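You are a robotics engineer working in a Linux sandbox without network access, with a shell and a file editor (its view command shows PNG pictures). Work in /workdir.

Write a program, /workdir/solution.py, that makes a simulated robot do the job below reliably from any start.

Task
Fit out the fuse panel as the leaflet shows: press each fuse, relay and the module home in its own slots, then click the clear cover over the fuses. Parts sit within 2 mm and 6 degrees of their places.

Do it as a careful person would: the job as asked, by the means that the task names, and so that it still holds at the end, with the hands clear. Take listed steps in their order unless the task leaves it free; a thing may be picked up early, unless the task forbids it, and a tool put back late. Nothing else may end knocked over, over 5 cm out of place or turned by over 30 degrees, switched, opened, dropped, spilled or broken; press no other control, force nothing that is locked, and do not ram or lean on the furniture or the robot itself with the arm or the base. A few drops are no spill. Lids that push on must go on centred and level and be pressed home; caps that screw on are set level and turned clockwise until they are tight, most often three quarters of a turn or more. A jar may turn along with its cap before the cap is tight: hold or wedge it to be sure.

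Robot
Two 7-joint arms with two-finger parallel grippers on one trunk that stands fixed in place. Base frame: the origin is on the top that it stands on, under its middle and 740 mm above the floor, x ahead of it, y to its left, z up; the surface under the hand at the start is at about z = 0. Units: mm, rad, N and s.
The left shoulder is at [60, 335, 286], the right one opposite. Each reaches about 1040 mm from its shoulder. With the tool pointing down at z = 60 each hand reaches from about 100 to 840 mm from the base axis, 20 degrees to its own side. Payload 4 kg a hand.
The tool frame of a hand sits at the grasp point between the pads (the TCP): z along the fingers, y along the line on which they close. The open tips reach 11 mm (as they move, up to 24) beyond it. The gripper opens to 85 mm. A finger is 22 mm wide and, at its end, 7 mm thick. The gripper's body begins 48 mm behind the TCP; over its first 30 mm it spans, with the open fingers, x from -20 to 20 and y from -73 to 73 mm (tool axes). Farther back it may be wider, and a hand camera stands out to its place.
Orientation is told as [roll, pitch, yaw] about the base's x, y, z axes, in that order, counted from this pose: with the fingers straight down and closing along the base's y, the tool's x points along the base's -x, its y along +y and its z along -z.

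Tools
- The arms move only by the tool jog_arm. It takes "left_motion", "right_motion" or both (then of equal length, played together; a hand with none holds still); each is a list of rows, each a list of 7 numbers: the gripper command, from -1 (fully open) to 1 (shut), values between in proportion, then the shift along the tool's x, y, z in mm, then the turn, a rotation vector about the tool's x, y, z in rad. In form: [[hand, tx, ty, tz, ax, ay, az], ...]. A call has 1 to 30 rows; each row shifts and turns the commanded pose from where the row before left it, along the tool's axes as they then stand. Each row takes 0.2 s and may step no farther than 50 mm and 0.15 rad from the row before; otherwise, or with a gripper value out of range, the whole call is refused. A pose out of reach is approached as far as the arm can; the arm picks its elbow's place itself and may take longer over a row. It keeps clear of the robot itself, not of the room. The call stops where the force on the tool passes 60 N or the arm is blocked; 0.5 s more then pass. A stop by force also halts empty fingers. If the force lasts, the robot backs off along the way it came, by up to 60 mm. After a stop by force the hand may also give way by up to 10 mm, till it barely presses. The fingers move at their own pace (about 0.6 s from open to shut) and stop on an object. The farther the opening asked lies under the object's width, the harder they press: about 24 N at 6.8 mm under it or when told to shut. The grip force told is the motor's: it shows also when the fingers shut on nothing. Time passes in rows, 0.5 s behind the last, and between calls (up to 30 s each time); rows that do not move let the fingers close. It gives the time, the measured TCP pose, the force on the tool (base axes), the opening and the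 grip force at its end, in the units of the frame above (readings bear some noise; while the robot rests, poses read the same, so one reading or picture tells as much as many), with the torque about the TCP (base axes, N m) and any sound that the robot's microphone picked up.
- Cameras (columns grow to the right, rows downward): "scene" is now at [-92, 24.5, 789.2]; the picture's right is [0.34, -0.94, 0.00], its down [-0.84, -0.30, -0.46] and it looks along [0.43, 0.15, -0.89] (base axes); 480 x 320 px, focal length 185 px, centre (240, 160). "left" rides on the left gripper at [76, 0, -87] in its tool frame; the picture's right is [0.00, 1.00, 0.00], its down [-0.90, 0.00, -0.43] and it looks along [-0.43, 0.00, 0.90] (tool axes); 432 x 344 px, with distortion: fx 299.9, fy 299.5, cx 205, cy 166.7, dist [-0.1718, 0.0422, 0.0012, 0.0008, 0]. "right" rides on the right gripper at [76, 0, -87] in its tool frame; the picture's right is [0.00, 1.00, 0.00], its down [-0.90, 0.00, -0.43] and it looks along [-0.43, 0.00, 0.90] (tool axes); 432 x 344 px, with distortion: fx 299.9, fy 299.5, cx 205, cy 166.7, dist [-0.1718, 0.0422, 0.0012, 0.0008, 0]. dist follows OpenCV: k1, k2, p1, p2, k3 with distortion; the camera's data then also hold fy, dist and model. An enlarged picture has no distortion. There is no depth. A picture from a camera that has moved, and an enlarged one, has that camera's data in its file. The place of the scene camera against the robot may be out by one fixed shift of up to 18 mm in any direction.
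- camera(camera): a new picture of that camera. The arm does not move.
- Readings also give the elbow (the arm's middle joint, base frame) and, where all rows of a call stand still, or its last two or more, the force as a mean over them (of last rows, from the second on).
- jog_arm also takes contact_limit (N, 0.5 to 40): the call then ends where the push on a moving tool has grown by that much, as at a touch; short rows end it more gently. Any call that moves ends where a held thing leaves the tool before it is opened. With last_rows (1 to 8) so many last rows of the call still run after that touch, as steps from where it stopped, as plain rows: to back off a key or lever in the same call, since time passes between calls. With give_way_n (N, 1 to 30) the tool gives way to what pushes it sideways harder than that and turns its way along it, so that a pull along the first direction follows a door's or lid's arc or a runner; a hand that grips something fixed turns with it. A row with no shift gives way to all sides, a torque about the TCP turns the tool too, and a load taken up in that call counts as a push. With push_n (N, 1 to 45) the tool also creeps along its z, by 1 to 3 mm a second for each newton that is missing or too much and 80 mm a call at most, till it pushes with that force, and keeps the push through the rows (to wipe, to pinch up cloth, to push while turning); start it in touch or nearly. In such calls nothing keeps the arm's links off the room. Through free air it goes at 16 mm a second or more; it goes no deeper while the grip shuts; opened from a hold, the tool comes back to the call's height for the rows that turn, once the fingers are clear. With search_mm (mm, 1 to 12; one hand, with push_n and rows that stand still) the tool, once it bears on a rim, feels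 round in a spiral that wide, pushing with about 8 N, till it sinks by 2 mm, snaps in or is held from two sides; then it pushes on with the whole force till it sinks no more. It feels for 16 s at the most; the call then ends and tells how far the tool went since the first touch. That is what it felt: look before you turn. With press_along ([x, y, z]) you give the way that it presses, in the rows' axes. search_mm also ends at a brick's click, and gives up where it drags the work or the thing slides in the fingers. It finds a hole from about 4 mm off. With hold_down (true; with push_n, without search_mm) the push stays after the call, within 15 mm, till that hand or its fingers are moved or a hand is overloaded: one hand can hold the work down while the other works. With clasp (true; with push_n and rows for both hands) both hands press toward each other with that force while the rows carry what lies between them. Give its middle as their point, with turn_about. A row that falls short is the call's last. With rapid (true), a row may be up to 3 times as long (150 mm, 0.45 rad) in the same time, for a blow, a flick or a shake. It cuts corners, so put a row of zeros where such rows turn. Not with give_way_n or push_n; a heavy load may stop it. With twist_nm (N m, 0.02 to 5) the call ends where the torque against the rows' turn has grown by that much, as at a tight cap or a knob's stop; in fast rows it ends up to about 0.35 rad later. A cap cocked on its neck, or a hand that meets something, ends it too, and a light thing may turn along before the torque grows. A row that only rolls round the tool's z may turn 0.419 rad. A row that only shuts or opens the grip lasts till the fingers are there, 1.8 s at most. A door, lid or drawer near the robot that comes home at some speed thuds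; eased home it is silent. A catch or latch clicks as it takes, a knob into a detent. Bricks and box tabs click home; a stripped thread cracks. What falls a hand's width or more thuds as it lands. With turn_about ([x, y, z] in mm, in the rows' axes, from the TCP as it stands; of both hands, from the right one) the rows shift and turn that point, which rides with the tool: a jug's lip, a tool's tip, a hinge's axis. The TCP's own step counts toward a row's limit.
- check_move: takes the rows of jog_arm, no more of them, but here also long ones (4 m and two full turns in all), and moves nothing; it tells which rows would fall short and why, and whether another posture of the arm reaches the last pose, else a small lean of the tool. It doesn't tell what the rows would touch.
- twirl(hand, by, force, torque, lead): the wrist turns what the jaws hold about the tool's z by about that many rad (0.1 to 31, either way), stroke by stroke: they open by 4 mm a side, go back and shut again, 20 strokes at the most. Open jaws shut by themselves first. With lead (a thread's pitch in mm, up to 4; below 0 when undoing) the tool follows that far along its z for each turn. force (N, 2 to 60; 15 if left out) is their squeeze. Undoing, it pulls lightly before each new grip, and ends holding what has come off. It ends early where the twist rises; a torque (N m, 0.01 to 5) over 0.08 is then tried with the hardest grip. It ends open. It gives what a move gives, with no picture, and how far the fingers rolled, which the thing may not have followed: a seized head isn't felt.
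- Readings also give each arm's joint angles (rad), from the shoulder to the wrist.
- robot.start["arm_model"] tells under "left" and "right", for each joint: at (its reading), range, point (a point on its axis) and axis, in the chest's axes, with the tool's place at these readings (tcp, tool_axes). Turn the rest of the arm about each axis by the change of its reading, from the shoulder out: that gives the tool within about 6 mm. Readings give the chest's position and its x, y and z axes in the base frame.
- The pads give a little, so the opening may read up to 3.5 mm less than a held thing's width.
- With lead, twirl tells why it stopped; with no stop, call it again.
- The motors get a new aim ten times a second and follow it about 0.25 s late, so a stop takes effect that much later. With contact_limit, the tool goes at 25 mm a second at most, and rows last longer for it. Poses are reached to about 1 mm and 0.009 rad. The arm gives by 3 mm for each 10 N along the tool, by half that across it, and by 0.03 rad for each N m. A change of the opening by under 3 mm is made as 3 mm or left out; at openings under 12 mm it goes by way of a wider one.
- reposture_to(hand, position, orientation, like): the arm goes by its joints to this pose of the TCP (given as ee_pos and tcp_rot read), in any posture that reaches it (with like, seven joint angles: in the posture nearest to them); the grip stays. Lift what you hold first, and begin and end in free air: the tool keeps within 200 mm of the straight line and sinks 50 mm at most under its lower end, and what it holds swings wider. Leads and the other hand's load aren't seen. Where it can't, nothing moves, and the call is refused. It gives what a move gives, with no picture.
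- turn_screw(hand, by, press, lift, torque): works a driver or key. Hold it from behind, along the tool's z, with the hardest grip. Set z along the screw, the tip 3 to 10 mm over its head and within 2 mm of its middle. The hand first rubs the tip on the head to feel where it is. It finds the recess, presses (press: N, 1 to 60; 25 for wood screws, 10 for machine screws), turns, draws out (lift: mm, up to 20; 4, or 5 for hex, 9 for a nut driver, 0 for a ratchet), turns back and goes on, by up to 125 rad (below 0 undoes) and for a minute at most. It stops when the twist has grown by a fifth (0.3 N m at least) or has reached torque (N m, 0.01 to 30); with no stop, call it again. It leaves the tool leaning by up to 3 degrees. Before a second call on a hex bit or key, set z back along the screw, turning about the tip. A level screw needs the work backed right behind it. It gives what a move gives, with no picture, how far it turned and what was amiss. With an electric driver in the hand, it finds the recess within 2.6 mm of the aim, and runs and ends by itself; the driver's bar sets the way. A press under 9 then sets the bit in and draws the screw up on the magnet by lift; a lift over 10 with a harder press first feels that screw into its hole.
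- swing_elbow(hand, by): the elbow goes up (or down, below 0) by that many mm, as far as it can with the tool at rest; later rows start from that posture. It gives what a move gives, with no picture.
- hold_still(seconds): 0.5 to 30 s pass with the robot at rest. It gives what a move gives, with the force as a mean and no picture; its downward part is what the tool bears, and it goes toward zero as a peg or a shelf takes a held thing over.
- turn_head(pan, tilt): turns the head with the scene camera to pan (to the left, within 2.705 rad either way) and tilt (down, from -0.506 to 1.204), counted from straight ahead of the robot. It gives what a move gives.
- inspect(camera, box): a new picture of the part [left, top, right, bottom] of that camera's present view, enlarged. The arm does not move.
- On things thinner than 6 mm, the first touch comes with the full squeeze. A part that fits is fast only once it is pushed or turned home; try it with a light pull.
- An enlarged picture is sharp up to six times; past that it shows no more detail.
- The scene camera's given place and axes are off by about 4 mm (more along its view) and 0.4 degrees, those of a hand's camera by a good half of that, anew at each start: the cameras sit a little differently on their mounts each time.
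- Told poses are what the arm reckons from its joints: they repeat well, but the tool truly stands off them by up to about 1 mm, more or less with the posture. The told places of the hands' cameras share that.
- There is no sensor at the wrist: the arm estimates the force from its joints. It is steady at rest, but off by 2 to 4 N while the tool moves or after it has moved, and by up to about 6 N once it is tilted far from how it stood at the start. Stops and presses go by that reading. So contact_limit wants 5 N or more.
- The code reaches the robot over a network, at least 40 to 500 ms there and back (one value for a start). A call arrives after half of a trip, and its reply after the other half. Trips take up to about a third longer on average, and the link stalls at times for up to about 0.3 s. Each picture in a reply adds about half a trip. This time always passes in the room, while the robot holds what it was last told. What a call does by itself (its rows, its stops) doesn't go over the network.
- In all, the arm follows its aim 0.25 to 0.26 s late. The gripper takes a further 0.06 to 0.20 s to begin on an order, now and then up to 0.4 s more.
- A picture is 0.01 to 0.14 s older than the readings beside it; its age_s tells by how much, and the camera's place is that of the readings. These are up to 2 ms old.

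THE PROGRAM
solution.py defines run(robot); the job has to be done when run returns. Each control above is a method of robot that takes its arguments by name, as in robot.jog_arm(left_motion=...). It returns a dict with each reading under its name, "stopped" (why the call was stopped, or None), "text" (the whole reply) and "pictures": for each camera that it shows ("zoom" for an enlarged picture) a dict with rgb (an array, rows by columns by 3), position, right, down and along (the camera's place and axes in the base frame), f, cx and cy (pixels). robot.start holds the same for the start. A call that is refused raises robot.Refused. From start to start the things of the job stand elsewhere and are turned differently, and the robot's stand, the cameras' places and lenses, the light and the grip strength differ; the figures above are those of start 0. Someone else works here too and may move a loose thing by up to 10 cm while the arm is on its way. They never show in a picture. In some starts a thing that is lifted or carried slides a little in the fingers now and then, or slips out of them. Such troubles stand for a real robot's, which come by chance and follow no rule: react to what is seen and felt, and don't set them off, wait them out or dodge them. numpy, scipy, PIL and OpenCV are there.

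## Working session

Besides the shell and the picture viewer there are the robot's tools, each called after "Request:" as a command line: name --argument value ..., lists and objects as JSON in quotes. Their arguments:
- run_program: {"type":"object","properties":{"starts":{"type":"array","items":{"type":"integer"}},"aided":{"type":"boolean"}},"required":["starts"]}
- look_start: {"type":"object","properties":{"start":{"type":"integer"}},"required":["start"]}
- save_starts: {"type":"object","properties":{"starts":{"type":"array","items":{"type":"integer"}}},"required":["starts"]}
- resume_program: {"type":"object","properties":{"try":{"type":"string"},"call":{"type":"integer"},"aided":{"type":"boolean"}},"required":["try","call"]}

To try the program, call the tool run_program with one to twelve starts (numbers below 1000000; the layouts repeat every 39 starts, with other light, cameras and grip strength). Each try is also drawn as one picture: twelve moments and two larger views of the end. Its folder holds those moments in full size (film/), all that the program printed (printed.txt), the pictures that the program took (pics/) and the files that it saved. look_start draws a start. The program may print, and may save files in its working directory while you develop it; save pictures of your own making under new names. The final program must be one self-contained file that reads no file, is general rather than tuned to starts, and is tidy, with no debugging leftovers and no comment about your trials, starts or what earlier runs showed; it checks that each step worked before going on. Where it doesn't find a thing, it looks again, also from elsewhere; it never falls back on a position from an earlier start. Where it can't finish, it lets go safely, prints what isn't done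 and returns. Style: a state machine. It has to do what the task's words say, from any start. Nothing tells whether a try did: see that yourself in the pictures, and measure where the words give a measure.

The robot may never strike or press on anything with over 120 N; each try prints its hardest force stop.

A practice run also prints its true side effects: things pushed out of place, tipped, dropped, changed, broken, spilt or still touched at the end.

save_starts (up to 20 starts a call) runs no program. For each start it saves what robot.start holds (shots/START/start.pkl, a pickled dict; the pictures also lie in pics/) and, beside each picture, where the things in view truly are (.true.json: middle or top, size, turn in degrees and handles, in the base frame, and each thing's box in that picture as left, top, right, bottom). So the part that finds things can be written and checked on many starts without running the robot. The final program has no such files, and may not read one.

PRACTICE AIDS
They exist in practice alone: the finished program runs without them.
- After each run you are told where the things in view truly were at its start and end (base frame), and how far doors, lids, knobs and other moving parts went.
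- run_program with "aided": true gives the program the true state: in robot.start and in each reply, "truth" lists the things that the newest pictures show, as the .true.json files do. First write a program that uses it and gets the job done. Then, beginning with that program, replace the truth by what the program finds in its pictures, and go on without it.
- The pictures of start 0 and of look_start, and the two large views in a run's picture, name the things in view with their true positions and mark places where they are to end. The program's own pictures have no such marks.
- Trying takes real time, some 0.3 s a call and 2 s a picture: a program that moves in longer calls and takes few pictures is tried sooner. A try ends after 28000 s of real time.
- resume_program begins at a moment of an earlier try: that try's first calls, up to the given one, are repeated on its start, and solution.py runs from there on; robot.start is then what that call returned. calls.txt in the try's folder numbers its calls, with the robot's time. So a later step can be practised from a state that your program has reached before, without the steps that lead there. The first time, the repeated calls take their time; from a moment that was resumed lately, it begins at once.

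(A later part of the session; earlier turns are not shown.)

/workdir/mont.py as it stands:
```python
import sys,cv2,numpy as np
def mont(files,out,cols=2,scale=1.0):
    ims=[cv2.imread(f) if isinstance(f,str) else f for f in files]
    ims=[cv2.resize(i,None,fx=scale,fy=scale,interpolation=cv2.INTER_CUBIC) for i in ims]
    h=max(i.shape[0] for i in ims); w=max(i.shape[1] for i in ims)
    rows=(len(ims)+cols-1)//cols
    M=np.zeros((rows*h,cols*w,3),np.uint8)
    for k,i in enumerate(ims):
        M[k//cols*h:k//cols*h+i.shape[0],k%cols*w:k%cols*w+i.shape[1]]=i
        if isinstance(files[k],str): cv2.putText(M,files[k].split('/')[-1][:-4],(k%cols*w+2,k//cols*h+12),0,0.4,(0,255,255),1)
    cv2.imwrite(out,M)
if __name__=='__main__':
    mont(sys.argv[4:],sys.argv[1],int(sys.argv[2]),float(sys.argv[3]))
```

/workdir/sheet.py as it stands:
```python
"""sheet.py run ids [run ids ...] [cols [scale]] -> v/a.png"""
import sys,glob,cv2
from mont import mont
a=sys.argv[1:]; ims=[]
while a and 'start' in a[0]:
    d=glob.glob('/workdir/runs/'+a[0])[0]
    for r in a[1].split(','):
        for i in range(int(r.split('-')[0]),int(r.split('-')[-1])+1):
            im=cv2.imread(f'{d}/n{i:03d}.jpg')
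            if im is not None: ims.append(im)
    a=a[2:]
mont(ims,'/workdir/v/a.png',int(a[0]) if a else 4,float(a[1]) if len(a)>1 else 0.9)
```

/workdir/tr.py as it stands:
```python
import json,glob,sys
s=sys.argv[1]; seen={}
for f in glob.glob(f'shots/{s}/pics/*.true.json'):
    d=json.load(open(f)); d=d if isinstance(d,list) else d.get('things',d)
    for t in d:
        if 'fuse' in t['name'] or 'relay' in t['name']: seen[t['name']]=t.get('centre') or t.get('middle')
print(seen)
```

```bash
cd /workdir; cat lg.sh sbs.sh; ./sbs.sh 025; grep -n "=====\|drag\|^.*grasp " runs/025_start43/log.txt | cut -c1-150 | head -70
```

```text
#!/bin/bash
# lg.sh run from to [extra-exclude]
awk -v a=${2:-0} -v b=${3:-999999} '{n=substr($1,2)+0; if(n>=a&&n<=b)print}' runs/$1/log.txt | grep -v -E "^\[[0-9]*\] (--|no )|force on the tool changed|> heard${4:+|$4}" | sed -e 's/  */ /g; s/\[ /[/g' | cut -c1-170
#!/bin/bash
for f in runs/$1*/log.txt; do echo "## ${f:5:11} $(grep -c 'grasp .* drag' $f) drags, $(grep -c 'grasp .* fetch' $f) fetches, $(grep -c -e '-- show' $f) shows, $(grep -c '\] stands' $f) unsnapped"; grep SETBACK $f | sed -e 's/SETBACK //; s/ ([A-Z0-9 ]*)//; s/hand did not get where it was sent (stopped in row \([0-9]*\) ([a-z]* hand): the held thing left.*/DROP@\1/' | cut -c1-140; done
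## 025_start41 4 drags, 3 fetches, 1 shows, 0 unsnapped
## 025_start42 1 drags, 4 fetches, 4 shows, 1 unsnapped
[199] orange fuse plug the right DROP@11
[487] purple fuse hand_over the left DROP@17
## 025_start43 8 drags, 8 fetches, 0 shows, 0 unsnapped
[713] yellow fuse approach there is no way to take the part
[719] yellow fuse approach there is no way to take the part
[725] yellow fuse approach there is no way to take the part
[731] yellow fuse approach there is no way to take the part
[737] yellow fuse approach there is no way to take the part
[743] yellow fuse approach there is no way to take the part
[749] yellow fuse approach there is no way to take the part
[755] yellow fuse approach there is no way to take the part
[761] yellow fuse approach there is no way to take the part
[767] yellow fuse approach there is no way to take the part
[773] yellow fuse approach there is no way to take the part
[779] yellow fuse approach there is no way to take the part
[785] yellow fuse approach there is no way to take the part
[791] yellow fuse approach there is no way to take the part
[797] yellow fuse approach there is no way to take the part
[803] yellow fuse approach there is no way to take the part
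[809] yellow fuse approach there is no way to take the part
[815] yellow fuse approach there is no way to take the part
[821] yellow fuse approach there is no way to take the part
[827] yellow fuse approach there is no way to take the part
[833] yellow fuse approach there is no way to take the part
[841] yellow fuse approach there is no way to take the part
[1177] flasher relay hand_over the left DROP@25
[1218] flasher relay hand_over the right DROP@25
[1262] flasher relay pick the part is no longer there
## 025_start55 1 drags, 4 fetches, 0 shows, 0 unsnapped
[500] yellow fuse seek the part is nowhere to be seen
[680] yellow fuse seek the part is nowhere to be seen
[773] purple fuse hand_over too little of the part stands out of the fingers
[808] purple fuse hand_over too little of the part stands out of the fingers
## 025_start56 0 drags, 3 fetches, 3 shows, 0 unsnapped
[221] green fuse hand_over too little of the part stands out of the fingers
[316] yellow fuse plug the right DROP@3
## 025_start57 2 drags, 8 fetches, 2 shows, 0 unsnapped
[187] orange fuse show the left DROP@3
[275] green fuse hand_over the left DROP@5
[285] green fuse pick the part is no longer there
[332] green fuse hand_over the other hand did not shut on the part
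[476] blue fuse hand_over the right DROP@5
[562] purple fuse hand_over the left DROP@12
[580] purple fuse pick the part did not come up with the hand
[783] black relay plug the right DROP@10
31:[82] ===== red fuse (LAMP 10)
33:[85] grasp left offer 1 18.3 30.3 0.4
64:[131] ===== orange fuse (DIAL 5)
129:[277] grasp right drag 9.85 0 0.0 0.0
133:[281] ===== orange fuse (DIAL 5)
148:[356] grasp right fetch 9.71 18.3 30.3 0.3
152:[361] ===== orange fuse (DIAL 5)
165:[383] grasp left fetch 9.71 18.3 30.3 0.3
169:[388] ===== orange fuse (DIAL 5)
172:[393] grasp right drag 9.85 0 0.0 0.0
176:[397] ===== orange fuse (DIAL 5)
188:[470] grasp right fetch 9.71 18.3 30.3 0.3
192:[474] ===== orange fuse (DIAL 5)
205:[496] grasp left fetch 9.71 18.3 30.3 0.3
212:[514] ===== orange fuse (DIAL 5)
216:[519] grasp left offer 1 18.3 30.3 0.32
245:[564] ===== green fuse (MAIN 30)
247:[565] grasp right drag 9 0 0.0 0.0
250:[571] -- drag
251:[571] drag [50.81 21.05  0.  ]
253:[574] ===== green fuse (MAIN 30)
257:[579] grasp right fetch 8.69 4.4 11.4 0.3
263:[595] ===== green fuse (MAIN 30)
267:[601] grasp right drag 9.5 0 0.0 0.0
270:[607] -- drag
271:[607] drag [ -0. -80.   0.]
274:[610] ===== green fuse (MAIN 30)
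278:[615] grasp right offer 1 18.3 30.3 0.36
307:[660] ===== yellow fuse (FAN 20)
309:[663] grasp right fetch 5.37 18.3 30.3 0.9
316:[679] ===== yellow fuse (FAN 20)
324:[697] grasp right drag 10.85 0 0.0 0.0
327:[703] -- drag
328:[703] drag [ 30.61 -73.91   0.  ]
331:[706] ===== yellow fuse (FAN 20)
338:[715] ===== yellow fuse (FAN 20)
345:[721] ===== yellow fuse (FAN 20)
352:[727] ===== yellow fuse (FAN 20)
359:[733] ===== yellow fuse (FAN 20)
366:[739] ===== yellow fuse (FAN 20)
373:[745] ===== yellow fuse (FAN 20)
380:[751] ===== yellow fuse (FAN 20)
387:[757] ===== yellow fuse (FAN 20)
394:[763] ===== yellow fuse (FAN 20)
401:[769] ===== yellow fuse (FAN 20)
408:[775] ===== yellow fuse (FAN 20)
415:[781] ===== yellow fuse (FAN 20)
422:[787] ===== yellow fuse (FAN 20)
429:[793] ===== yellow fuse (FAN 20)
436:[799] ===== yellow fuse (FAN 20)
443:[805] ===== yellow fuse (FAN 20)
450:[811] ===== yellow fuse (FAN 20)
457:[817] ===== yellow fuse (FAN 20)
464:[823] ===== yellow fuse (FAN 20)
471:[829] ===== yellow fuse (FAN 20)
478:[835] ===== yellow fuse (FAN 20)
485:[843] ===== blue fuse (IGN 15)
487:[846] grasp right drag 9.5 0 0.0 0.0
490:[852] -- drag
491:[852] drag [24.87 60.05  0.  ]
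494:[855] ===== blue fuse (IGN 15)
499:[861] grasp right offer 1 18.3 30.3 0.4
528:[906] ===== purple fuse (TAIL 3)
530:[909] grasp right offer 1 18.3 30.3 0.4
559:[956] ===== black relay (START)
561:[957] grasp left offer 1.6 28.0 40.0 0.27
593:[1002] ===== blue relay (BEAM)
595:[1007] grasp left offer 1 28.0 40.0 0.32
627:[1054] ===== black relay (HORN)
629:[1058] grasp left drag 9.5 0 0.0 0.0
```

```bash
cd /workdir; grep -n "=====\|yellow" runs/025_start55/log.txt | cut -c1-170 | head -40; cat devlog.py; python tr.py 16
```

```text
31:[83] ===== red fuse (LAMP 10)
40:[93] ===== red fuse (LAMP 10)
50:[114] ===== red fuse (LAMP 10)
83:[169] ===== orange fuse (DIAL 5)
91:[186] ===== orange fuse (DIAL 5)
124:[237] ===== green fuse (MAIN 30)
132:[254] ===== green fuse (MAIN 30)
165:[304] ===== yellow fuse (FAN 20)
248:[500] SETBACK yellow fuse (FAN 20) seek the part is nowhere to be seen
251:[502] ===== yellow fuse (FAN 20)
318:[680] SETBACK yellow fuse (FAN 20) seek the part is nowhere to be seen
321:[682] ===== blue fuse (IGN 15)
329:[701] ===== blue fuse (IGN 15)
362:[752] ===== purple fuse (TAIL 3)
379:[786] ===== purple fuse (TAIL 3)
398:[820] ===== purple fuse (TAIL 3)
431:[870] ===== black relay (START)
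465:[916] ===== blue relay (BEAM)
499:[962] ===== black relay (HORN)
533:[1011] ===== ignition module
567:[1060] ===== flasher relay
604:[1113] END ['yellow fuse (FAN 20)', 'fuse cover'] 1601.0 [('fuse cover', 18.0)]
"""dev logging: Wrap(robot), note(), log()"""
import core,pickle,numpy as np,cv2,time,traceback
from vis import overlay,mont,vec
class Wrap:
    def __init__(s,r): s.r=r; s.start=r.start; s.Refused=r.Refused; s.n=0; s.last=None; s.truth={}; s.see(r.start); ROB.append(s)
    def see(s,r):
        for t in r.get('truth') or []:
            k=t['name']
            if k=='black relay':
                o=[n for n in s.truth if n.startswith(k)]
                near=[n for n in o if np.hypot(*np.subtract(s.truth[n]['centre'],t['centre'])[:2])<20]
                k=near[0] if near else k+str(len(o))
            s.truth[k]=t
    def __getattr__(s,k):
        f=getattr(s.r,k)
        def g(**kw):
            r=f(**kw); s.n+=1; s.last=r
            if r['pictures']: s.see(r)
            for p in r['pictures'].values(): p['rgb']=np.ascontiguousarray(p['rgb']); PICS.append((s.n+1,p['rgb'])); del PICS[:-12]
            if k=='jog_arm':
                t=r['text']; extra=[l for l in t.split('\n') if not l.startswith(('left','right','time_s','chest','head'))]
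                if extra: log('   >',' | '.join(extra)[:260])
            return r
        return g
PICS=[]; DUMP=open('views.pkl','wb'); SH=[]; ROB=[]; LOG=open('log.txt','w'); VIEWS=[]
def log(*a):
    a=[round(float(x),2) if isinstance(x,(float,np.floating)) else x for x in a]
    print(f'[{ROB[0].n}]' if ROB else '',*a,file=LOG,flush=True)
def note(text,fit,view,shape,ref=None):
    log(text,f'#{len(SH)} s={fit.score:.2f} k={fit.key_score:.2f}',vec(fit.pose) if ref is None else vec(core.inverse(ref)@fit.pose))
    n=[n for n,r in PICS if r is view.rgb]
    pickle.dump(dict(i=len(SH),text=text,pic=n[0] if n else None,camera=view.camera,blockers=[(name_of(b),w) for b,w in view.blockers],shape=name_of(shape),pose=fit.pose),DUMP); DUMP.flush()
    SH.append(overlay(view,[(shape,fit.pose)],1.0,f'{len(SH)} {text} {fit.score:.2f}'))
    cv2.imwrite(f'n{len(SH)-1:03d}.jpg',SH[-1],[1,88]); SH[-1]=None
def name_of(b):
    for k,v in vars(core).items():
        if v is b: return k
        if isinstance(v,core.Kind) and v.shape is b: return k+'.shape'
    return 'hand_shape(%.1f)'%max(0,2*np.abs(b.corners[:,1]).min())
def show(view,items,text=''):
    SH.append(overlay(view,items,1.0,f'{len(SH)} {text}')); cv2.imwrite(f'n{len(SH)-1:03d}.jpg',SH[-1],[1,88])
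core.log,core.note,core.vec,core.show=log,note,vec,show
core.print=lambda t: print(t) if t.startswith(('Not done','The fuse')) else None
{'red fuse': [302.0, 130.0, 8.0], 'orange fuse': [498.0, 261.0, 2.0], 'blue fuse': [381.0, 304.0, 2.0], 'purple fuse': [363.0, 423.0, 2.0], 'black relay': [95.0, 102.0, 14.0], 'blue relay': [455.0, 106.0, 14.0], 'flasher relay': [470.0, 319.0, 15.0], 'relay holder': [264.0, 38.0, 7.0], 'fuse holder': [268.0, 433.0, 7.0], 'fuse panel leaflet': [622.0, 195.0, 133.0]}
```

```bash
cd /workdir; sed -n '1,30p;165,250p' runs/025_start55/log.txt | sed -e 's/  */ /g; s/\[ /[/g' | cut -c1-130 | grep -v "^\[[0-9]*\] --" | head -110; ls runs/025_start55/ | grep -v "^n[0-9]" ; ls runs/025_start55/pics | head -5
```

```text
[7] left [1.37 -0.7 0.89 -0.01 -0.07 0.08]
[15] right [0.5 0.28 -1.03 0. -0.03 0.09]
[18] scene panel #0 s=0.83 k=0.81 [261.27 237.91 -9.44 -0.15 0.23 0.35]
[20] sheet #1 s=0.76 k=0.00 [513.98 201.95 -8.59 -0.54 0.44 -2.07]
[23] panel #2 s=0.75 k=0.71 [273.19 237.53 0.73 -0.04 -0.02 0.03]
[27] FOUND fuse green [138.82 0.62 248. ] p=0.99 [110. 206. 3.] #3 s=0.66 k=0.79 [109.57 199.53 1.67 -67.23 67.74 71.5 ]
[31] FOUND fuse blue [221.28 0.66 213. ] p=1.07 [378. 306. 3.] #4 s=0.86 k=0.90 [382.19 301.43 2.95 -96.18 41.83 101.62]
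[32] FOUND fuse purple [266.86 0.51 207. ] p=0.82 [360. 420. 3.] #5 s=0.85 k=0.86 [363.3 425.57 4.34 88.14 53.45 -87.13]
[33] no relay grey [35. 0.29 123. ] p=-0.01 [367. 298. 16.] #6 s=0.17 k=0.26 [375.91 307.62 14.25 79.32 -35.29 -33.43]
[34] FOUND module orange [19.62 0.59 177. ] p=0.46 [385. 256. 13.] #7 s=0.85 k=0.81 [387.19 233.29 11.5 -65.85 -70.34 -64.73]
[38] FOUND fuse orange [26.67 0.57 158. ] p=0.36 [494. 263. 3.] #8 s=0.82 k=0.93 [500.22 260.37 4.71 -109.85 26.04 113.87]
[39] no relay grey [35. 0.34 140. ] p=0.01 [374. 290. 16.] #9 s=0.39 k=0.32 [358.88 288.72 13. 59.58 72.48 70.74]
[40] FOUND flasher grey [0. 0.01 94. ] p=0.15 [473. 322. 15.] #10 s=0.70 k=0.68 [459.1 312.76 15.23 -76.28 52.38 -34.24]
[41] no cover grey [33.85 0.39 199. ] p=-0.02 [345. 423. 21.] #11 s=0.25 k=0.35 [342.93 423.46 0.08 -2.23 -3.3 -0.4 ]
[45] FOUND relay grey [225. 0.11 76. ] p=0.31 [92. 97. 14.] #12 s=0.74 k=0.64 [94.49 109.84 12.21 -13.15 -121.31 120.74]
[46] no cover grey [215.29 0.17 204. ] p=-0.01 [240. 183. 39.] #13 s=0.24 k=0.18 [240.12 179.6 27.1 -0.92 -2.79 7.86]
[47] no cover grey [335.17 0.22 134. ] p=-0.04 [248. 149. 18.] #14 s=0.41 k=0.36 [249.06 155.69 1.37 15.15 -19.78 88.6 ]
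[51] FOUND fuse red [358.41 0.65 173. ] p=0.68 [301. 128. 7.] #15 s=0.85 k=0.90 [299.9 132.82 9.94 61.63 78.17 -53.01]
[52] no cover grey [44.19 0.27 236.5 ] p=0.00 [99. 101. 18.] #16 s=0.01 k=0.00 [98.9 100.84 -0.05 0. 0.02 97.29]
[53] no cover grey [51.92 0.23 229. ] p=-0.01 [105. 230. 18.] #17 s=0.11 k=0.06 [105.79 229.64 0.58 -0.07 -0.15 -42.42]
[57] no fuse blue [223.5 0.58 139. ] p=0.00 [436. 93. 10.] #18 s=0.23 k=0.35 [440.81 90.56 8.74 44.04 -77.53 -92.93]
[58] no fuse blue [224.12 0.48 71. ] p=0.18 [462. 94. 3.] #19 s=0.52 k=0.00 [455.44 95.44 0.89 11.51 83.76 -13. ]
[59] FOUND relay blue [223.42 0.55 138. ] p=0.74 [452. 101. 15.] #20 s=0.83 k=0.72 [454.9 113.84 13.43 -14.64 -118.52 117.33]
[60] FOUND relay grey [240. 0.06 49. ] p=0.31 [464. 179. 14.] #21 s=0.73 k=0.67 [464.03 166.95 12.69 -91.4 -1.78 2.3 ]
[61] no cover grey [40.34 0.36 163. ] p=0.00 [281. 63. 18.] #22 s=0.60 k=0.00 [281.11 63.36 0.08 0.32 -0.56 90.08]
[66] FOUND cover grey [35.38 0.17 231. ] p=0.08 [121. 511. 18.] #23 s=0.72 k=0.59 [121.18 511.09 0.19 0.56 0.48 68.53]
[304] ===== yellow fuse (FAN 20)
[333] untwist left [1.23 -0.57 1.35 1.68 0.56 1.59 -0.6 ]
[334] untwisted [0.21 0.1 1.08 1.68 -0.09 1.41 0.19]
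[349] no fuse red [3.08 0.44 88. ] p=0.14 [210. 328. 14.] #68 s=0.44 k=0.68 [210.24 334.3 14.18 88.87 2.49 0.57]
[350] no fuse grey [69. 0.17 233. ] p=0.19 [145. 314. 3.] #69 s=0.74 k=0.76 [145.93 319.58 1.93 76.91 59.82 -80.51]
[354] no fuse grey [0. 0.16 67. ] p=0.00 [222. 331. 7.] #70 s=0.65 k=0.00 [221.67 324.97 6.28 -67.9 68.46 70.06]
[355] no fuse red [1.09 0.47 116. ] p=0.32 [332. 344. 6.] #71 s=0.46 k=0.30 [325.46 345.49 8.88 -3.22 89.48 -5.09]
[359] no fuse grey [9.23 0.27 48. ] p=-0.02 [338. 331. 18.] #72 s=0.60 k=0.20 [331.31 328.24 11.52 -10.1 58.8 -1.17]
[360] no fuse orange [22.24 0.76 152. ] p=-0.03 [406. 230. 13.] #73 s=0.36 k=0.16 [406.57 231.08 6.14 15.02 6.78 -77.79]
[364] no fuse grey [352.11 0.3 128. ] p=0.23 [214. 134. 6.] #74 s=0.55 k=0.32 [220.23 134.22 6.78 -126.21 -1.53 127.11]
[368] no fuse orange [25.43 0.77 119. ] p=-0.25 [383. 233. 9.] #75 s=0.46 k=0.66 [377.17 232.83 9.18 66.03 69.92 74.18]
[369] no fuse red [1.82 0.46 108. ] p=-0.04 [221. 132. 7.] #76 s=0.60 k=0.00 [220.31 137.77 5.22 69.13 65.24 -65.26]
[370] no fuse orange [37.06 0.48 143. ] p=0.12 [228. 15. 17.] #77 s=0.54 k=0.00 [226.87 13.93 8.79 5.61 2.61 -2.75]
[371] no fuse orange [34.29 0.54 103. ] p=0.18 [295. 8. 20.] #78 s=0.33 k=0.25 [295.38 12.9 23.31 93.73 91.68 -57.84]
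[372] no fuse grey [40.91 0.29 150. ] p=-0.04 [295. 76. 17.] #79 s=0.27 k=0.27 [295.15 69.71 16.43 -65.52 64.12 72.03]
[373] no fuse orange [32.31 0.43 91. ] p=0.02 [380. 48. 24.] #80 s=0.46 k=0.00 [379.93 41.58 22.73 -8.55 115.94 135.52]
[374] no fuse red [358.33 0.37 98. ] p=0.37 [336. 141. 17.] #81 s=0.65 k=0.00 [336.16 141.27 12.27 -2.76 0.81 -179.84]
[375] no fuse orange [35.65 0.49 140. ] p=0.12 [229. 75. 19.] #82 s=0.56 k=0.00 [227.31 73.53 10.51 5.85 5.19 -2.74]
[376] no fuse grey [225. 0.12 64. ] p=0.07 [255. 196. 28.] #83 s=0.74 k=0.00 [253.32 196.3 18.98 9.09 9.77 -2.61]
[377] no fuse red [0. 0.43 96. ] p=0.06 [239. 132. 14.] #84 s=0.43 k=0.00 [238.41 137.26 10.33 31.34 81.93 -117.23]
[378] no fuse None [349.09 0.24 90. ] p=0.00 [333. 257. 20.] #85 s=0.79 k=0.00 [332.44 256.52 10.56 1.49 -5.44 -179.44]
[382] no fuse grey [35.38 0.32 120. ] p=-0.00 [433. 96. 13.] #86 s=0.46 k=0.04 [432.55 96.22 6.69 4.79 2.44 164.37]
[383] no fuse red [3.67 0.49 99. ] p=0.00 [321. 133. 7.] #87 s=0.49 k=0.00 [321.3 138.85 6.71 69.48 68.82 -68.18]
[384] no fuse grey [231.11 0.12 115.5 ] p=0.22 [460. 111. 3.] #88 s=0.41 k=0.32 [458.51 104.42 2.31 -56.84 76.68 57.47]
[385] no fuse grey [24. 0.03 148. ] p=0.01 [398. 234. 7.] #89 s=0.39 k=0.44 [397.21 233.98 12.05 132.49 -119.96 7.43]
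[386] no fuse orange [36.92 0.47 83. ] p=0.12 [378. 44. 17.] #90 s=0.50 k=0.00 [377.17 42.24 8.34 -1.26 -1.59 1.02]
[391] no fuse orange [30.64 0.7 100.5 ] p=-0.01 [207. 473. 8.] #91 s=0.50 k=0.00 [213.72 472.65 9.66 158.96 -10.86 -77.33]
[392] no fuse orange [30. 0.66 125. ] p=-0.01 [206. 410. 9.] #92 s=0.45 k=0.00 [213.36 408.58 9.14 152.77 -13.98 -90.46]
[393] no fuse grey [38.4 0.31 242. ] p=-0.03 [4. 427. 3.] #93 s=0.05 k=0.06 [-0.1 422.8 2.6 -35.68 84.8 35.41]
[400] no fuse grey [215. 0.21 58. ] p=-0.02 [546. 588. 3.] #94 s=0.31 k=0.24 [544.08 594.92 6.4 69.53 69.36 -69.03]
[401] no fuse grey [36.77 0.34 92. ] p=-0.07 [540. 410. 3.] #95 s=0.41 k=0.54 [540.44 403.35 3.46 -72.22 70.04 66. ]
[408] no fuse grey [41.05 0.27 143. ] p=0.02 [298. 65. 18.] #96 s=0.37 k=0.22 [302.86 66.07 14.91 118.63 -6.58 -126.42]
[409] no fuse orange [36.77 0.47 131. ] p=0.16 [228. 65. 17.] #97 s=0.45 k=0.00 [223.23 64.75 9.19 -44.43 -9.73 -172.03]
[410] no fuse orange [36.84 0.48 120. ] p=0.17 [227. 7. 13.] #98 s=0.48 k=0.00 [226.58 7.63 6.05 -2.27 -2.53 178.85]
[417] no fuse red [4.19 0.43 198. ] p=0.01 [219. 343. 10.] #99 s=0.55 k=0.62 [218.88 337.66 12.86 -91.89 91.85 54.84]
[418] no fuse None [31.64 0.64 86. ] p=0.00 [212. 398. 6.] #100 s=0.57 k=0.00 [218.24 397.59 6.48 126.86 -0.49 -127.59]
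[419] no fuse grey [66.67 0.19 232. ] p=0.09 [144. 314. 3.] #101 s=0.75 k=0.82 [144.97 320.21 2.37 79.01 62.06 -80.13]
[423] no fuse grey [0. 0.02 140. ] p=0.00 [404. 236. 10.] #102 s=0.36 k=0.52 [398.61 235.65 8.4 60.41 59.12 80.32]
[424] no fuse orange [21.05 0.51 112. ] p=-0.21 [387. 234. 12.] #103 s=0.40 k=0.50 [382.29 234.01 7.67 47.29 43.45 86.42]
[425] no fuse grey [220. 0.05 224. ] p=0.01 [218. 340. 14.] #104 s=0.43 k=0.47 [216.07 335.14 10.34 -69.91 52.1 36.82]
[426] no fuse grey [358.57 0.29 144. ] p=0.25 [331. 341. 7.] #105 s=0.52 k=0.29 [325.08 340.78 6.36 -0.37 90.46 -0.23]
[427] no fuse orange [31. 0.65 93. ] p=-0.01 [311. 390. 6.] #106 s=0.34 k=0.74 [317.47 389.51 6.04 -124.36 0.82 125.23]
[428] no fuse None [30.48 0.63 100. ] p=0.00 [217. 392. 11.] #107 s=0.47 k=0.37 [216.48 387.53 8.1 -67.31 67.22 69.93]
[432] no fuse grey [17.5 0.18 133. ] p=-0.04 [390. 235. 10.] #108 s=0.41 k=0.52 [395.74 236.37 8.94 70.63 -52.79 -71.47]
[433] no fuse red [3.87 0.5 125. ] p=0.21 [328. 344. 6.] #109 s=0.53 k=0.38 [328.44 337.36 6.93 -68.48 70.12 72.49]
[434] no fuse orange [24. 0.65 107. ] p=-0.21 [361. 233. 10.] #110 s=0.29 k=0.38 [366.83 233.76 9. 71.31 -50.9 -69.88]
[435] no fuse grey [18. 0.1 143. ] p=-0.09 [373. 234. 10.] #111 s=0.27 k=0.37 [379.26 235.04 9.57 75.39 -55.19 -62.72]
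[436] no fuse orange [24.62 0.67 116. ] p=-0.02 [411. 273. 7.] #112 s=0.36 k=0.46 [411.11 273.27 12.09 8.21 -174.78 -0.92]
[437] no fuse None [34.38 0.52 171. ] p=0.00 [314. 390. 7.] #113 s=0.58 k=0.00 [313.53 395.92 6.49 69.53 69.43 -69.22]
[438] no fuse None [0. 0.18 45. ] p=0.00 [329. 198. 11.] #114 s=0.85 k=0.00 [322.66 197.89 12.76 -0.15 121.47 0.1 ]
[442] no fuse grey [108. 0.05 103. ] p=-0.08 [90. 106. 10.] #115 s=0.29 k=0.34 [96.16 104.27 10.09 64.81 -81.42 -76.14]
[443] no fuse red [349.02 0.32 128. ] p=0.22 [210. 136. 6.] #116 s=0.52 k=0.42 [206.48 136.16 8.06 0.94 126.59 -4.3 ]
[444] no fuse orange [34.55 0.52 189. ] p=0.02 [225. 91. 10.] #117 s=0.55 k=0.00 [224.13 85.62 7.77 -47.29 49.26 80.39]
[445] no fuse orange [32.96 0.62 114. ] p=-0.02 [205. 1. 9.] #118 s=0.44 k=0.00 [212.76 -2.84 8.11 120.15 -63.13 -105.12]
[449] no fuse grey [33.33 0.42 86. ] p=-0.06 [292. 64. 17.] #119 s=0.40 k=0.60 [292.32 69.89 16.82 69.44 69.95 -69.22]
[450] no fuse grey [214.29 0.26 27. ] p=0.11 [251. 190. 20.] #120 s=0.62 k=0.00 [251.17 190. 15.14 5.23 0.68 -179.77]
[451] FOUND fuse orange [32.73 0.63 87. ] p=0.32 [294. 9. 22.] #121 s=0.68 k=0.00 [293.48 8.19 14.57 -8.19 4.82 -4.04]
[452] no fuse grey [202.5 0.05 174. ] p=0.01 [411. 242. 3.] #122 s=0.27 k=0.23 [406.31 241.93 1.3 -4.41 88.52 3.9 ]
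[453] no fuse grey [217.06 0.19 183. ] p=-0.00 [247. 177. 25.] #123 s=0.27 k=0.31 [247.6 183.59 24.15 68.82 67.9 -69.81]
[454] no fuse orange [21.38 0.83 105. ] p=0.02 [356. 273. 13.] #124 s=0.38 k=0.19 [355.91 273.02 7.57 4.79 1.38 -36.73]
[455] no fuse grey [343.45 0.24 119. ] p=0.15 [213. 132. 6.] #125 s=0.43 k=0.32 [219.31 132.31 5.37 -126.82 -2.68 125.78]
[456] no fuse orange [33.66 0.54 76. ] p=0.20 [237. 68. 21.] #126 s=0.52 k=0.31 [237.13 67.34 26.95 -175.27 -1.01 -1.3 ]
[457] no fuse red [345.6 0.33 76. ] p=-0.01 [320. 138. 12.] #127 s=0.51 k=0.63 [319.18 138.36 16.44 127.15 120.39 14.93]
[458] no fuse orange [22.07 0.84 104. ] p=0.02 [359. 276. 10.] #128 s=0.40 k=0.11 [362.36 281.53 9.94 90.88 -28.02 -25.94]
[459] no fuse grey [26.9 0.36 81. ] p=0.11 [236. 10. 22.] #129 s=0.53 k=0.55 [237.1 10.32 26.51 172.09 -3.04 -5.83]
[460] FOUND fuse orange [32.22 0.64 84. ] p=0.32 [372. 38. 17.] #130 s=0.57 k=0.00 [378.58 37.44 15.32 119.19 -0.85 -134.86]
[464] no fuse grey [201.82 0.06 184. ] p=0.26 [396. 239. 4.] #131 s=0.49 k=0.22 [395.99 245.85 3.24 70.71 74.35 -62.51]
[465] no fuse grey [213.53 0.21 161. ] p=0.48 [459. 122. 12.] #132 s=0.70 k=0.00 [460.55 125.15 3.82 16.69 14.06 -104.76]
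[466] no fuse grey [236.25 0.24 68. ] p=0.31 [443. 92. 13.] #133 s=0.58 k=0.00 [443.58 91.95 5.58 -3.83 -1.05 73.12]
[467] no fuse blue [221.29 0.65 144. ] p=0.00 [466. 100. 8.] #134 s=0.31 k=0.29 [466.71 99.77 12.34 -21.41 -175.28 -13.04]
[468] no fuse grey [200. 0.06 200. ] p=0.15 [376. 237. 4.] #135 s=0.42 k=0.21 [375.59 243.58 3.97 65.7 78.33 -63.35]
[469] no fuse grey [270. 0.05 43. ] p=0.11 [326. 140. 17.] #136 s=0.58 k=0.00 [325.4 139.09 11.79 -4.48 1.79 -88.17]
[477] no fuse purple [264.67 0.46 234. ] p=0.60 [360. 421. 3.] #137 s=0.87 k=0.92 [363.02 426.41 5.77 87.36 53.88 -87.55]
[481] no fuse grey [210. 0.17 48. ] p=0.00 [539. 589. 4.] #138 s=0.31 k=0.37 [545.37 590.07 2.19 124.08 -7.81 -123.89]
[487] FOUND fuse orange [30.43 0.66 104. ] p=0.37 [230. 67. 26.] #139 s=0.81 k=0.00 [229.42 68.27 21.68 18.51 20.29 -88.42]
[488] no fuse grey [32.31 0.33 118. ] p=-0.01 [233. 9. 17.] #140 s=0.36 k=0.22 [233.34 3.66 14.96 -70.86 71.54 69.08]
[492] no fuse None [31.5 0.73 55. ] p=0.00 [376. 57. 15.] #141 s=0.61 k=0.00 [369.92 58.56 12.8 0.08 89.03 -0.01]
[493] no fuse orange [35.41 0.5 123. ] p=0.09 [230. 0. 22.] #142 s=0.47 k=0.00 [228.64 -0. 14.06 -13.32 -12.07 -175.35]
[494] no fuse orange [32.57 0.65 81. ] p=0.08 [295. 70. 17.] #143 s=0.32 k=0.48 [295.89 61.94 18.88 -67.97 69.14 71.95]
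[498] no fuse orange [30.64 0.66 71. ] p=0.25 [375. 57. 21.] #144 s=0.37 k=0.42 [374.51 60.48 19.38 43.79 48.88 -81. ]
[499] no fuse grey [0. 0.04 73. ] p=-0.00 [521. -6. 4.] #145 s=0.48 k=0.47 [527.59 -4.75 3.06 -130.35 -3.82 118.25]
[500] no fuse grey [35.79 0.38 149. ] p=-0.01 [357. 7. 15.] #146 s=0.24 k=0.45 [362.36 8.84 12.28 111.58 -30.11 -107.87]
[500] SETBACK yellow fuse (FAN 20) seek the part is nowhere to be seen
calls.txt
film
film.png
log.txt
pics
printed.txt
solution.py
views.pkl
000_left.json
000_left.png
000_right.json
000_right.png
000_scene.json
```

```bash
cd /workdir; sed -n '64,135p;305,337p' runs/025_start43/log.txt | sed -e 's/  */ /g; s/\[ /[/g' | cut -c1-130 | grep -v "^\[[0-9]*\] --" | grep -v "no fuse grey"
```

```text
[131] ===== orange fuse (DIAL 5)
[135] FOUND fuse yellow [42.73 0.55 251. ] p=0.20 [74. 265. 5.] #36 s=0.67 k=0.43 [72.38 271.96 4.54 69.18 89.54 -49.61]
[177] no fuse red [359.08 0.41 159. ] p=0.22 [160. 192. 6.] #37 s=0.27 k=0.39 [165.7 193.15 6.39 123.81 9.66 -117.61]
[178] no fuse yellow [43.64 0.31 252. ] p=0.02 [72. 266. 3.] #38 s=0.70 k=0.79 [69.72 271.87 3.65 56.56 76.63 -58.43]
[179] no fuse red [5.29 0.49 69. ] p=0.16 [161. 77. 6.] #39 s=0.75 k=0.00 [170.07 75.81 3.25 125.96 -0.08 -128.4 ]
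[180] no fuse None [30.38 0.64 123. ] p=0.00 [169. 244. 5.] #40 s=0.46 k=0.49 [176.8 241.96 2.78 -115.55 18.27 115.91]
[181] no fuse orange [29.03 0.63 148. ] p=0.00 [161. 309. 4.] #41 s=0.42 k=0.43 [163.16 304.17 2.57 -71.01 67.76 68.62]
[186] no fuse red [358.78 0.33 147. ] p=-0.24 [167. 193. 9.] #43 s=0.50 k=0.55 [166.58 187.33 7.62 -53.79 56.82 79.7 ]
[189] no fuse orange [33.63 0.42 215. ] p=-0.00 [215. 303. 27.] #46 s=0.34 k=0.02 [215.58 303.1 20.59 -7.7 4.12 178.91]
[194] no fuse None [18.26 0.64 108. ] p=0.15 [298. 94. 6.] #48 s=0.42 k=0.51 [297.19 89.23 9.85 -83.59 98.5 50.5 ]
[197] no fuse green [133.64 0.53 167. ] p=0.76 [247. 205. 7.] #51 s=0.54 k=0.67 [251.64 202.53 9.35 -139.75 56.89 83.43]
[202] no fuse red [5.11 0.42 113. ] p=0.25 [162. -7. 17.] #53 s=0.56 k=0.65 [162.52 -2.47 15.04 99.03 -0.76 -2.46]
[206] no fuse None [6. 0.18 56. ] p=0.21 [166. 60. 7.] #57 s=0.78 k=0.00 [172.32 59.92 6.68 -126.4 0.04 128.07]
[211] no fuse orange [33.75 0.56 85. ] p=0.10 [245. -81. 18.] #59 s=0.29 k=0.27 [244.86 -76.45 16.98 75.24 75.55 -65.47]
[212] no fuse orange [32.31 0.58 112. ] p=0.12 [238. -139. 21.] #60 s=0.58 k=0.38 [238.49 -144.59 16.99 -50.47 45.51 81.19]
[213] no fuse orange [32.38 0.56 113. ] p=0.18 [180. -138. 21.] #61 s=0.59 k=0.72 [179.73 -139.94 21.92 -43.88 49.67 80.14]
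[216] no fuse red [4.9 0.43 113. ] p=-0.06 [160. -6. 10.] #64 s=0.34 k=0.84 [160.16 -6.56 16.22 -179.74 0.12 8.05]
[217] no fuse None [35.12 0.29 141. ] p=0.00 [274. -13. 7.] #65 s=0.26 k=0.41 [280.07 -15.16 6.84 -118.9 19.98 116.55]
[218] no fuse orange [30.45 0.63 106. ] p=0.00 [322. -101. 21.] #66 s=0.44 k=0.00 [323.81 -102.47 12.92 4.03 -8.22 1.98]
[220] no fuse red [1.36 0.39 114. ] p=0.02 [263. -14. 7.] #68 s=0.37 k=0.00 [269.58 -13.92 6.67 -127.26 -0.1 127.27]
[225] no fuse orange [30.27 0.5 113. ] p=0.03 [325. -110. 16.] #70 s=0.52 k=0.00 [319.46 -111.77 13.35 0.2 89.63 0.05]
[227] no fuse red [4.8 0.32 154. ] p=-0.06 [278. -16. 11.] #72 s=0.52 k=0.21 [278.11 -10.88 7.46 43.72 58.07 -90.65]
[242] untwist left [-2.89 -0.24 -1.83 1.63 -0.24 1.45 0.39]
[243] untwisted [-1.76 0.26 -1.26 1.63 0.24 1.44 -0.21]
[252] no fuse blue [217.17 0.61 184. ] p=-0.01 [327. -199. 3.] #77 s=0.22 k=0.44 [328.06 -205.55 3.42 -73.16 70.06 74.1 ]
[254] no fuse orange [30. 0.65 86. ] p=0.00 [251. -142. 12.] #79 s=0.80 k=0.00 [253.55 -143.05 4.76 -5.67 -21.66 -0.98]
[255] no fuse orange [34.29 0.44 205. ] p=-0.05 [300. -136. 13.] #80 s=0.35 k=0.50 [297.75 -136.4 10.75 -5.17 1.33 -3.01]
[257] no fuse orange [30.83 0.63 114. ] p=0.30 [321. -114. 20.] #82 s=0.40 k=0.43 [316.73 -113.83 22.72 -0.19 123.59 1.98]
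[258] no fuse orange [30.79 0.64 119. ] p=0.31 [322. -92. 19.] #83 s=0.39 k=0.42 [316.95 -91.6 22.53 0.07 118.86 -0.42]
[266] no fuse blue [233.57 0.45 187. ] p=-0.07 [338. -193. 10.] #88 s=0.35 k=0.45 [337.24 -186.87 9.77 94.6 1.37 3.7 ]
[270] FOUND fuse orange [39.34 0.51 237. ] p=0.20 [74. 266. 3.] #89 s=0.69 k=0.85 [72.06 272.3 2.35 55.33 74.05 -58.77]
[271] unreached 145 [79.62 248.55 93.72 -136.37 102.91 17.57]
[272] unreached 215 [79.62 248.55 93.72 -136.37 102.91 17.57]
[273] unreached 320 [79.62 248.55 93.72 -136.37 102.91 17.57]
[274] unreached 145 [81.32 242.63 93.72 -136.37 102.91 17.57]
[275] unreached 215 [81.32 242.63 93.72 -136.37 102.91 17.57]
[276] unreached 320 [81.32 242.63 93.72 -136.37 102.91 17.57]
[277] grasp right drag 9.85 0 0.0 0.0
[280] above #90 s=0.89 k=0.93 [-0.54 0.17 -0.73 0.65 -0.96 0.72]
[281] ===== orange fuse (DIAL 5)
[294] no fuse None [38.22 0.57 236. ] p=0.00 [74. 271. -4.] #91 s=0.52 k=0.49 [73.19 272.91 2.22 135.74 -103.78 16.96]
[660] pressed 0.06 ['snap']
[660] ===== yellow fuse (FAN 20)
[663] grasp right fetch 5.37 18.3 30.3 0.9
[666] above #144 s=0.89 k=0.85 [0.56 0.38 -2.11 -0.19 -0.38 0.44]
[671] width 19.1 [-0.1 0.5 2.8] 42.0 [-0.02 0.16 -0.49] [1.46 0.63 0.04 2.13 0.03 0.39 -1.65]
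[676] > stopped in row 1 (right hand): the held thing left the tool; the commanded pose is now the measured one
[679] ===== yellow fuse (FAN 20)
[689] no fuse yellow [58.57 0.34 244. ] p=0.09 [79. 272. 3.] #145 s=0.71 k=0.83 [74.44 274.31 3.4 23.71 84.88 -25.23]
[690] no fuse red [4.14 0.54 107. ] p=0.47 [165. 191. 11.] #146 s=0.47 k=0.38 [164.6 190.96 15.92 178.75 0.38 5.86]
[691] no fuse red [4.14 0.48 120. ] p=0.02 [181. 198. 14.] #147 s=0.29 k=0.48 [187.12 199.69 13.15 75.23 -52. -70.78]
[696] FOUND fuse yellow [58.35 0.44 250. ] p=0.20 [79. 271. 3.] #149 s=0.71 k=0.77 [73.35 275.09 0.76 23.87 85.93 -24.99]
[697] grasp right drag 10.85 0 0.0 0.0
[700] above #150 s=0.88 k=0.92 [0.32 0.84 -0.29 0.05 -0.67 -0.37]
[703] drag [30.61 -73.91 0. ]
[704] > stopped in row 5 (right hand): the force on the tool changed by as much as was asked; the commanded pose now lies on the r
[706] ===== yellow fuse (FAN 20)
[713] FOUND fuse yellow [57.66 0.51 250. ] p=0.29 [75. 272. 3.] #151 s=0.69 k=0.74 [69.42 275.51 1.65 21.38 86.7 -22.43]
[713] SETBACK yellow fuse (FAN 20) approach there is no way to take the part
```

```bash
cd /workdir; python sheet.py 025_start55 69,101 025_start43 36,38,89,90,144,145,149,150,151 4 0.5 2>&1 | tail -3
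```

```text
(no output)
```

View /workdir/v/a.png

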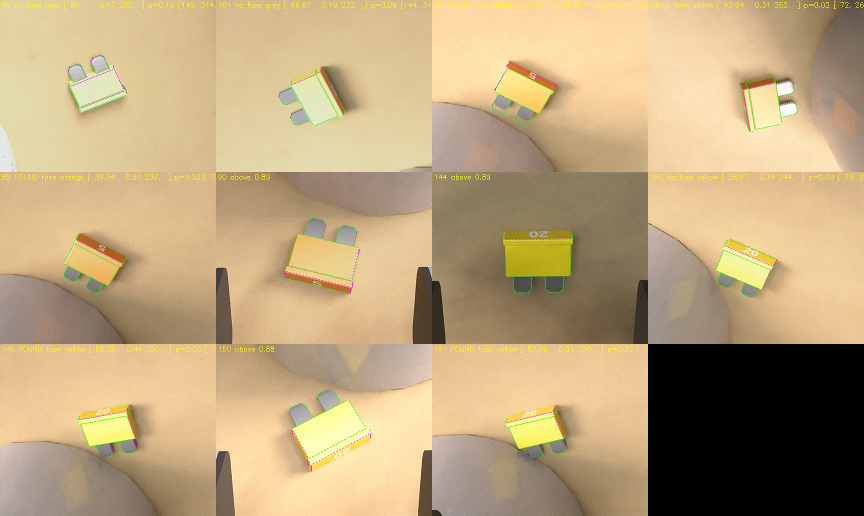

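```bash
cd /workdir; ./lg.sh 025_start43 281 712 'unreached|untwist|pads|push|panel|own' | cut -c1-140; python tr.py 4
```

```text
[281] ===== orange fuse (DIAL 5)
[351] FOUND fuse orange [36.76 0.6 237. ] p=0.28 [75. 268. 3.] #98 s=0.74 k=0.63 [75.48 274.17 6.23 57.49 77.19 -59.01]
[356] grasp right fetch 9.71 18.3 30.3 0.3
[360] above #99 s=0.82 k=0.87 [-0.18 -1.65 0.5 -0.05 -0.74 1.13]
[361] ===== orange fuse (DIAL 5)
[371] FOUND fuse orange [38.51 0.59 252. ] p=0.24 [74. 268. 3.] #100 s=0.73 k=0.72 [72.88 273.44 3.25 56.9 75.7 -59.19]
[383] grasp left fetch 9.71 18.3 30.3 0.3
[387] above #101 s=0.87 k=0.90 [0.56 0.42 0.71 -0.01 -2.32 2.07]
[388] ===== orange fuse (DIAL 5)
[393] grasp right drag 9.85 0 0.0 0.0
[396] above #102 s=0.89 k=0.93 [-0.36 -1.05 -0.83 -0.06 -0.37 -0.22]
[397] ===== orange fuse (DIAL 5)
[465] FOUND fuse orange [36.16 0.61 248. ] p=0.27 [75. 267. 3.] #109 s=0.75 k=0.68 [74.93 273.81 5.32 57.34 76.27 -58.95]
[470] grasp right fetch 9.71 18.3 30.3 0.3
[473] above #110 s=0.82 k=0.89 [-0.47 -1.27 -0.08 -0.15 -0.13 1. ]
[474] ===== orange fuse (DIAL 5)
[484] FOUND fuse orange [37.91 0.59 252.5 ] p=0.24 [74. 268. 3.] #111 s=0.74 k=0.72 [72.89 273.58 3.27 56.86 75.71 -59.02]
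[496] grasp left fetch 9.71 18.3 30.3 0.3
[500] above #112 s=0.83 k=0.82 [-0.9 0.42 1.33 -0.03 1.17 0.88]
[505] width 19.1 [1. -0.1 -2. ] 42.1 [0.52 0.12 0.44] [0.55 1.42 -1.19 2.34 0.91 1.3 1.83]
[514] ===== orange fuse (DIAL 5)
[518] FOUND fuse orange [28.8 0.61 206. ] p=0.40 [394. 288. 3.] #113 s=0.82 k=0.92 [398.92 292.97 4.63 95.54 44.16 -98.69]
[519] grasp left offer 1 18.3 30.3 0.32
[522] above #114 s=0.89 k=0.89 [-1.29 -0.06 0.05 0.1 0.28 -0.44]
[527] width 18.5 [-0.8 -1.2 -0.8] 41.8 [0.12 0.42 -0.44] [-0.08 0.63 -0.21 2.17 0.27 0.38 -1.22]
[531] held left orange [27.08 0.56 201. ] #115 s=0.88 k=0.84 [-0.76 0.01 -1.01 -0. -0.27 -0. ]
[534] meet 0 [-0.43 0.87 -0.65 2.08 -0.58 0.66 -1.31] [0.71 0.77 0.45 1.97 -1.38 1.2 0.53]
[536] held left orange [26.25 0.58 192. ] #118 s=0.85 k=0.80 [0.84 -0.02 0.67 0.06 -0.91 -0.09]
[538] taken 5.1 None 5.3 [-1.1 -1.2 -0.4] [-2.4 0.1 -0.4]
[542] held right orange [25.66 0.59 140. ] #120 s=0.70 k=0.81 [-0.05 0.05 0.92 -0.32 0.02 0.03]
[554] off [0.07 -0.62 8.57 0.04 -0.06 0.14] 6.11 [1.61 0.74 0.55 1.72 -0.51 0.82 0.76]
[561] touch 0.2 ['snap']
[564] pressed 0.5 ['snap']
[564] ===== green fuse (MAIN 30)
[565] grasp right drag 9 0 0.0 0.0
[568] above #126 s=0.89 k=0.90 [0.32 1.17 1.54 0. 1. 0.44]
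[571] drag [50.81 21.05 0. ]
[574] ===== green fuse (MAIN 30)
[578] FOUND fuse green [123.46 0.57 92. ] p=0.84 [270. 219. 9.] #127 s=0.70 k=0.70 [274.49 215.47 9.53 45.31 -94.21 -98.44]
[579] grasp right fetch 8.69 4.4 11.4 0.3
[582] above #128 s=0.85 k=0.66 [0.74 -1.17 -1.78 2.72 0.05 -0.07]
[587] width 5.3 [1.3 0.4 -0.1] 39.4 [0.41 0.43 0.34] [1.41 0.95 0.39 1.31 -0.38 0.95 1.52]
[595] ===== green fuse (MAIN 30)
[600] FOUND fuse green [133.91 0.66 209. ] p=1.23 [95. 267. 3.] #129 s=0.81 k=0.89 [99.59 269.04 1.53 114.51 21.25 -115.93]
[601] grasp right drag 9.5 0 0.0 0.0
[604] above #130 s=0.85 k=0.86 [0.63 -0.19 0.61 0.37 -1.19 -0.63]
[607] drag [-0. -80. 0.]
[610] ===== green fuse (MAIN 30)
[614] FOUND fuse green [134.77 0.61 213. ] p=1.08 [94. 186. 3.] #131 s=0.85 k=0.93 [99.13 187.85 1.64 114.13 21.13 -116.45]
[615] grasp right offer 1 18.3 30.3 0.36
[618] above #132 s=0.90 k=0.90 [0.65 -0.26 1.03 0.08 -0.25 -0.26]
[623] width 18.5 [1.1 -0.6 2.5] 41.4 [0.18 -0.25 -0.45] [1.74 0.88 0.46 1.57 -0.52 0.83 -0.69]
[627] held right green [137.92 0.55 140. ] #133 s=0.85 k=0.78 [-0.59 -0.06 -0.51 -0.06 -1.26 -0.04]
[630] meet 0 [0.73 0.8 0.39 1.96 -1.44 1.15 -1.02] [-0.57 0.9 -0.81 2.04 -0.33 0.7 0.03]
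[632] held right green [135.42 0.6 120. ] #136 s=0.83 k=0.81 [0.8 0.03 0.63 0.01 0.2 -0.03]
[634] taken 5.5 None 5.3 [-2.8 0.2 -0.1] [-1.3 1.5 -0.3]
[638] held left green [135. 0.64 88. ] #138 s=0.82 k=0.84 [-0.1 -0.38 -0.31 0.09 0.03 -0.03]
[650] off [0.42 0.15 9.49 -0.16 0.05 -0.26] 5.23 [0.59 0.45 -0.49 2.39 0.54 0.41 0.04]
[657] touch 0.06 ['snap']
[660] pressed 0.06 ['snap']
[660] ===== yellow fuse (FAN 20)
[663] grasp right fetch 5.37 18.3 30.3 0.9
[666] above #144 s=0.89 k=0.85 [0.56 0.38 -2.11 -0.19 -0.38 0.44]
[671] width 19.1 [-0.1 0.5 2.8] 42.0 [-0.02 0.16 -0.49] [1.46 0.63 0.04 2.13 0.03 0.39 -1.65]
[676] > stopped in row 1 (right hand): the held thing left the tool; the commanded pose is now the measured one
[679] ===== yellow fuse (FAN 20)
[696] FOUND fuse yellow [58.35 0.44 250. ] p=0.20 [79. 271. 3.] #149 s=0.71 k=0.77 [73.35 275.09 0.76 23.87 85.93 -24.99]
[697] grasp right drag 10.85 0 0.0 0.0
[700] above #150 s=0.88 k=0.92 [0.32 0.84 -0.29 0.05 -0.67 -0.37]
[703] drag [30.61 -73.91 0. ]
[706] ===== yellow fuse (FAN 20)
{'red fuse': [358.0, 293.0, 2.0], 'green fuse': [250.0, 204.0, 6.0], 'purple fuse': [87.0, 96.0, 2.0], 'black relay': [55.0, -142.0, 14.0], 'blue relay': [327.0, -190.0, 14.0], 'flasher relay': [401.0, 3.0, 15.0], 'fuse cover': [350.0, 193.0, 18.0], 'relay holder': [214.0, -112.0, 7.0], 'fuse panel leaflet': [552.0, 135.0, 133.0], 'fuse holder': [218.0, 283.0, 7.0]}
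```

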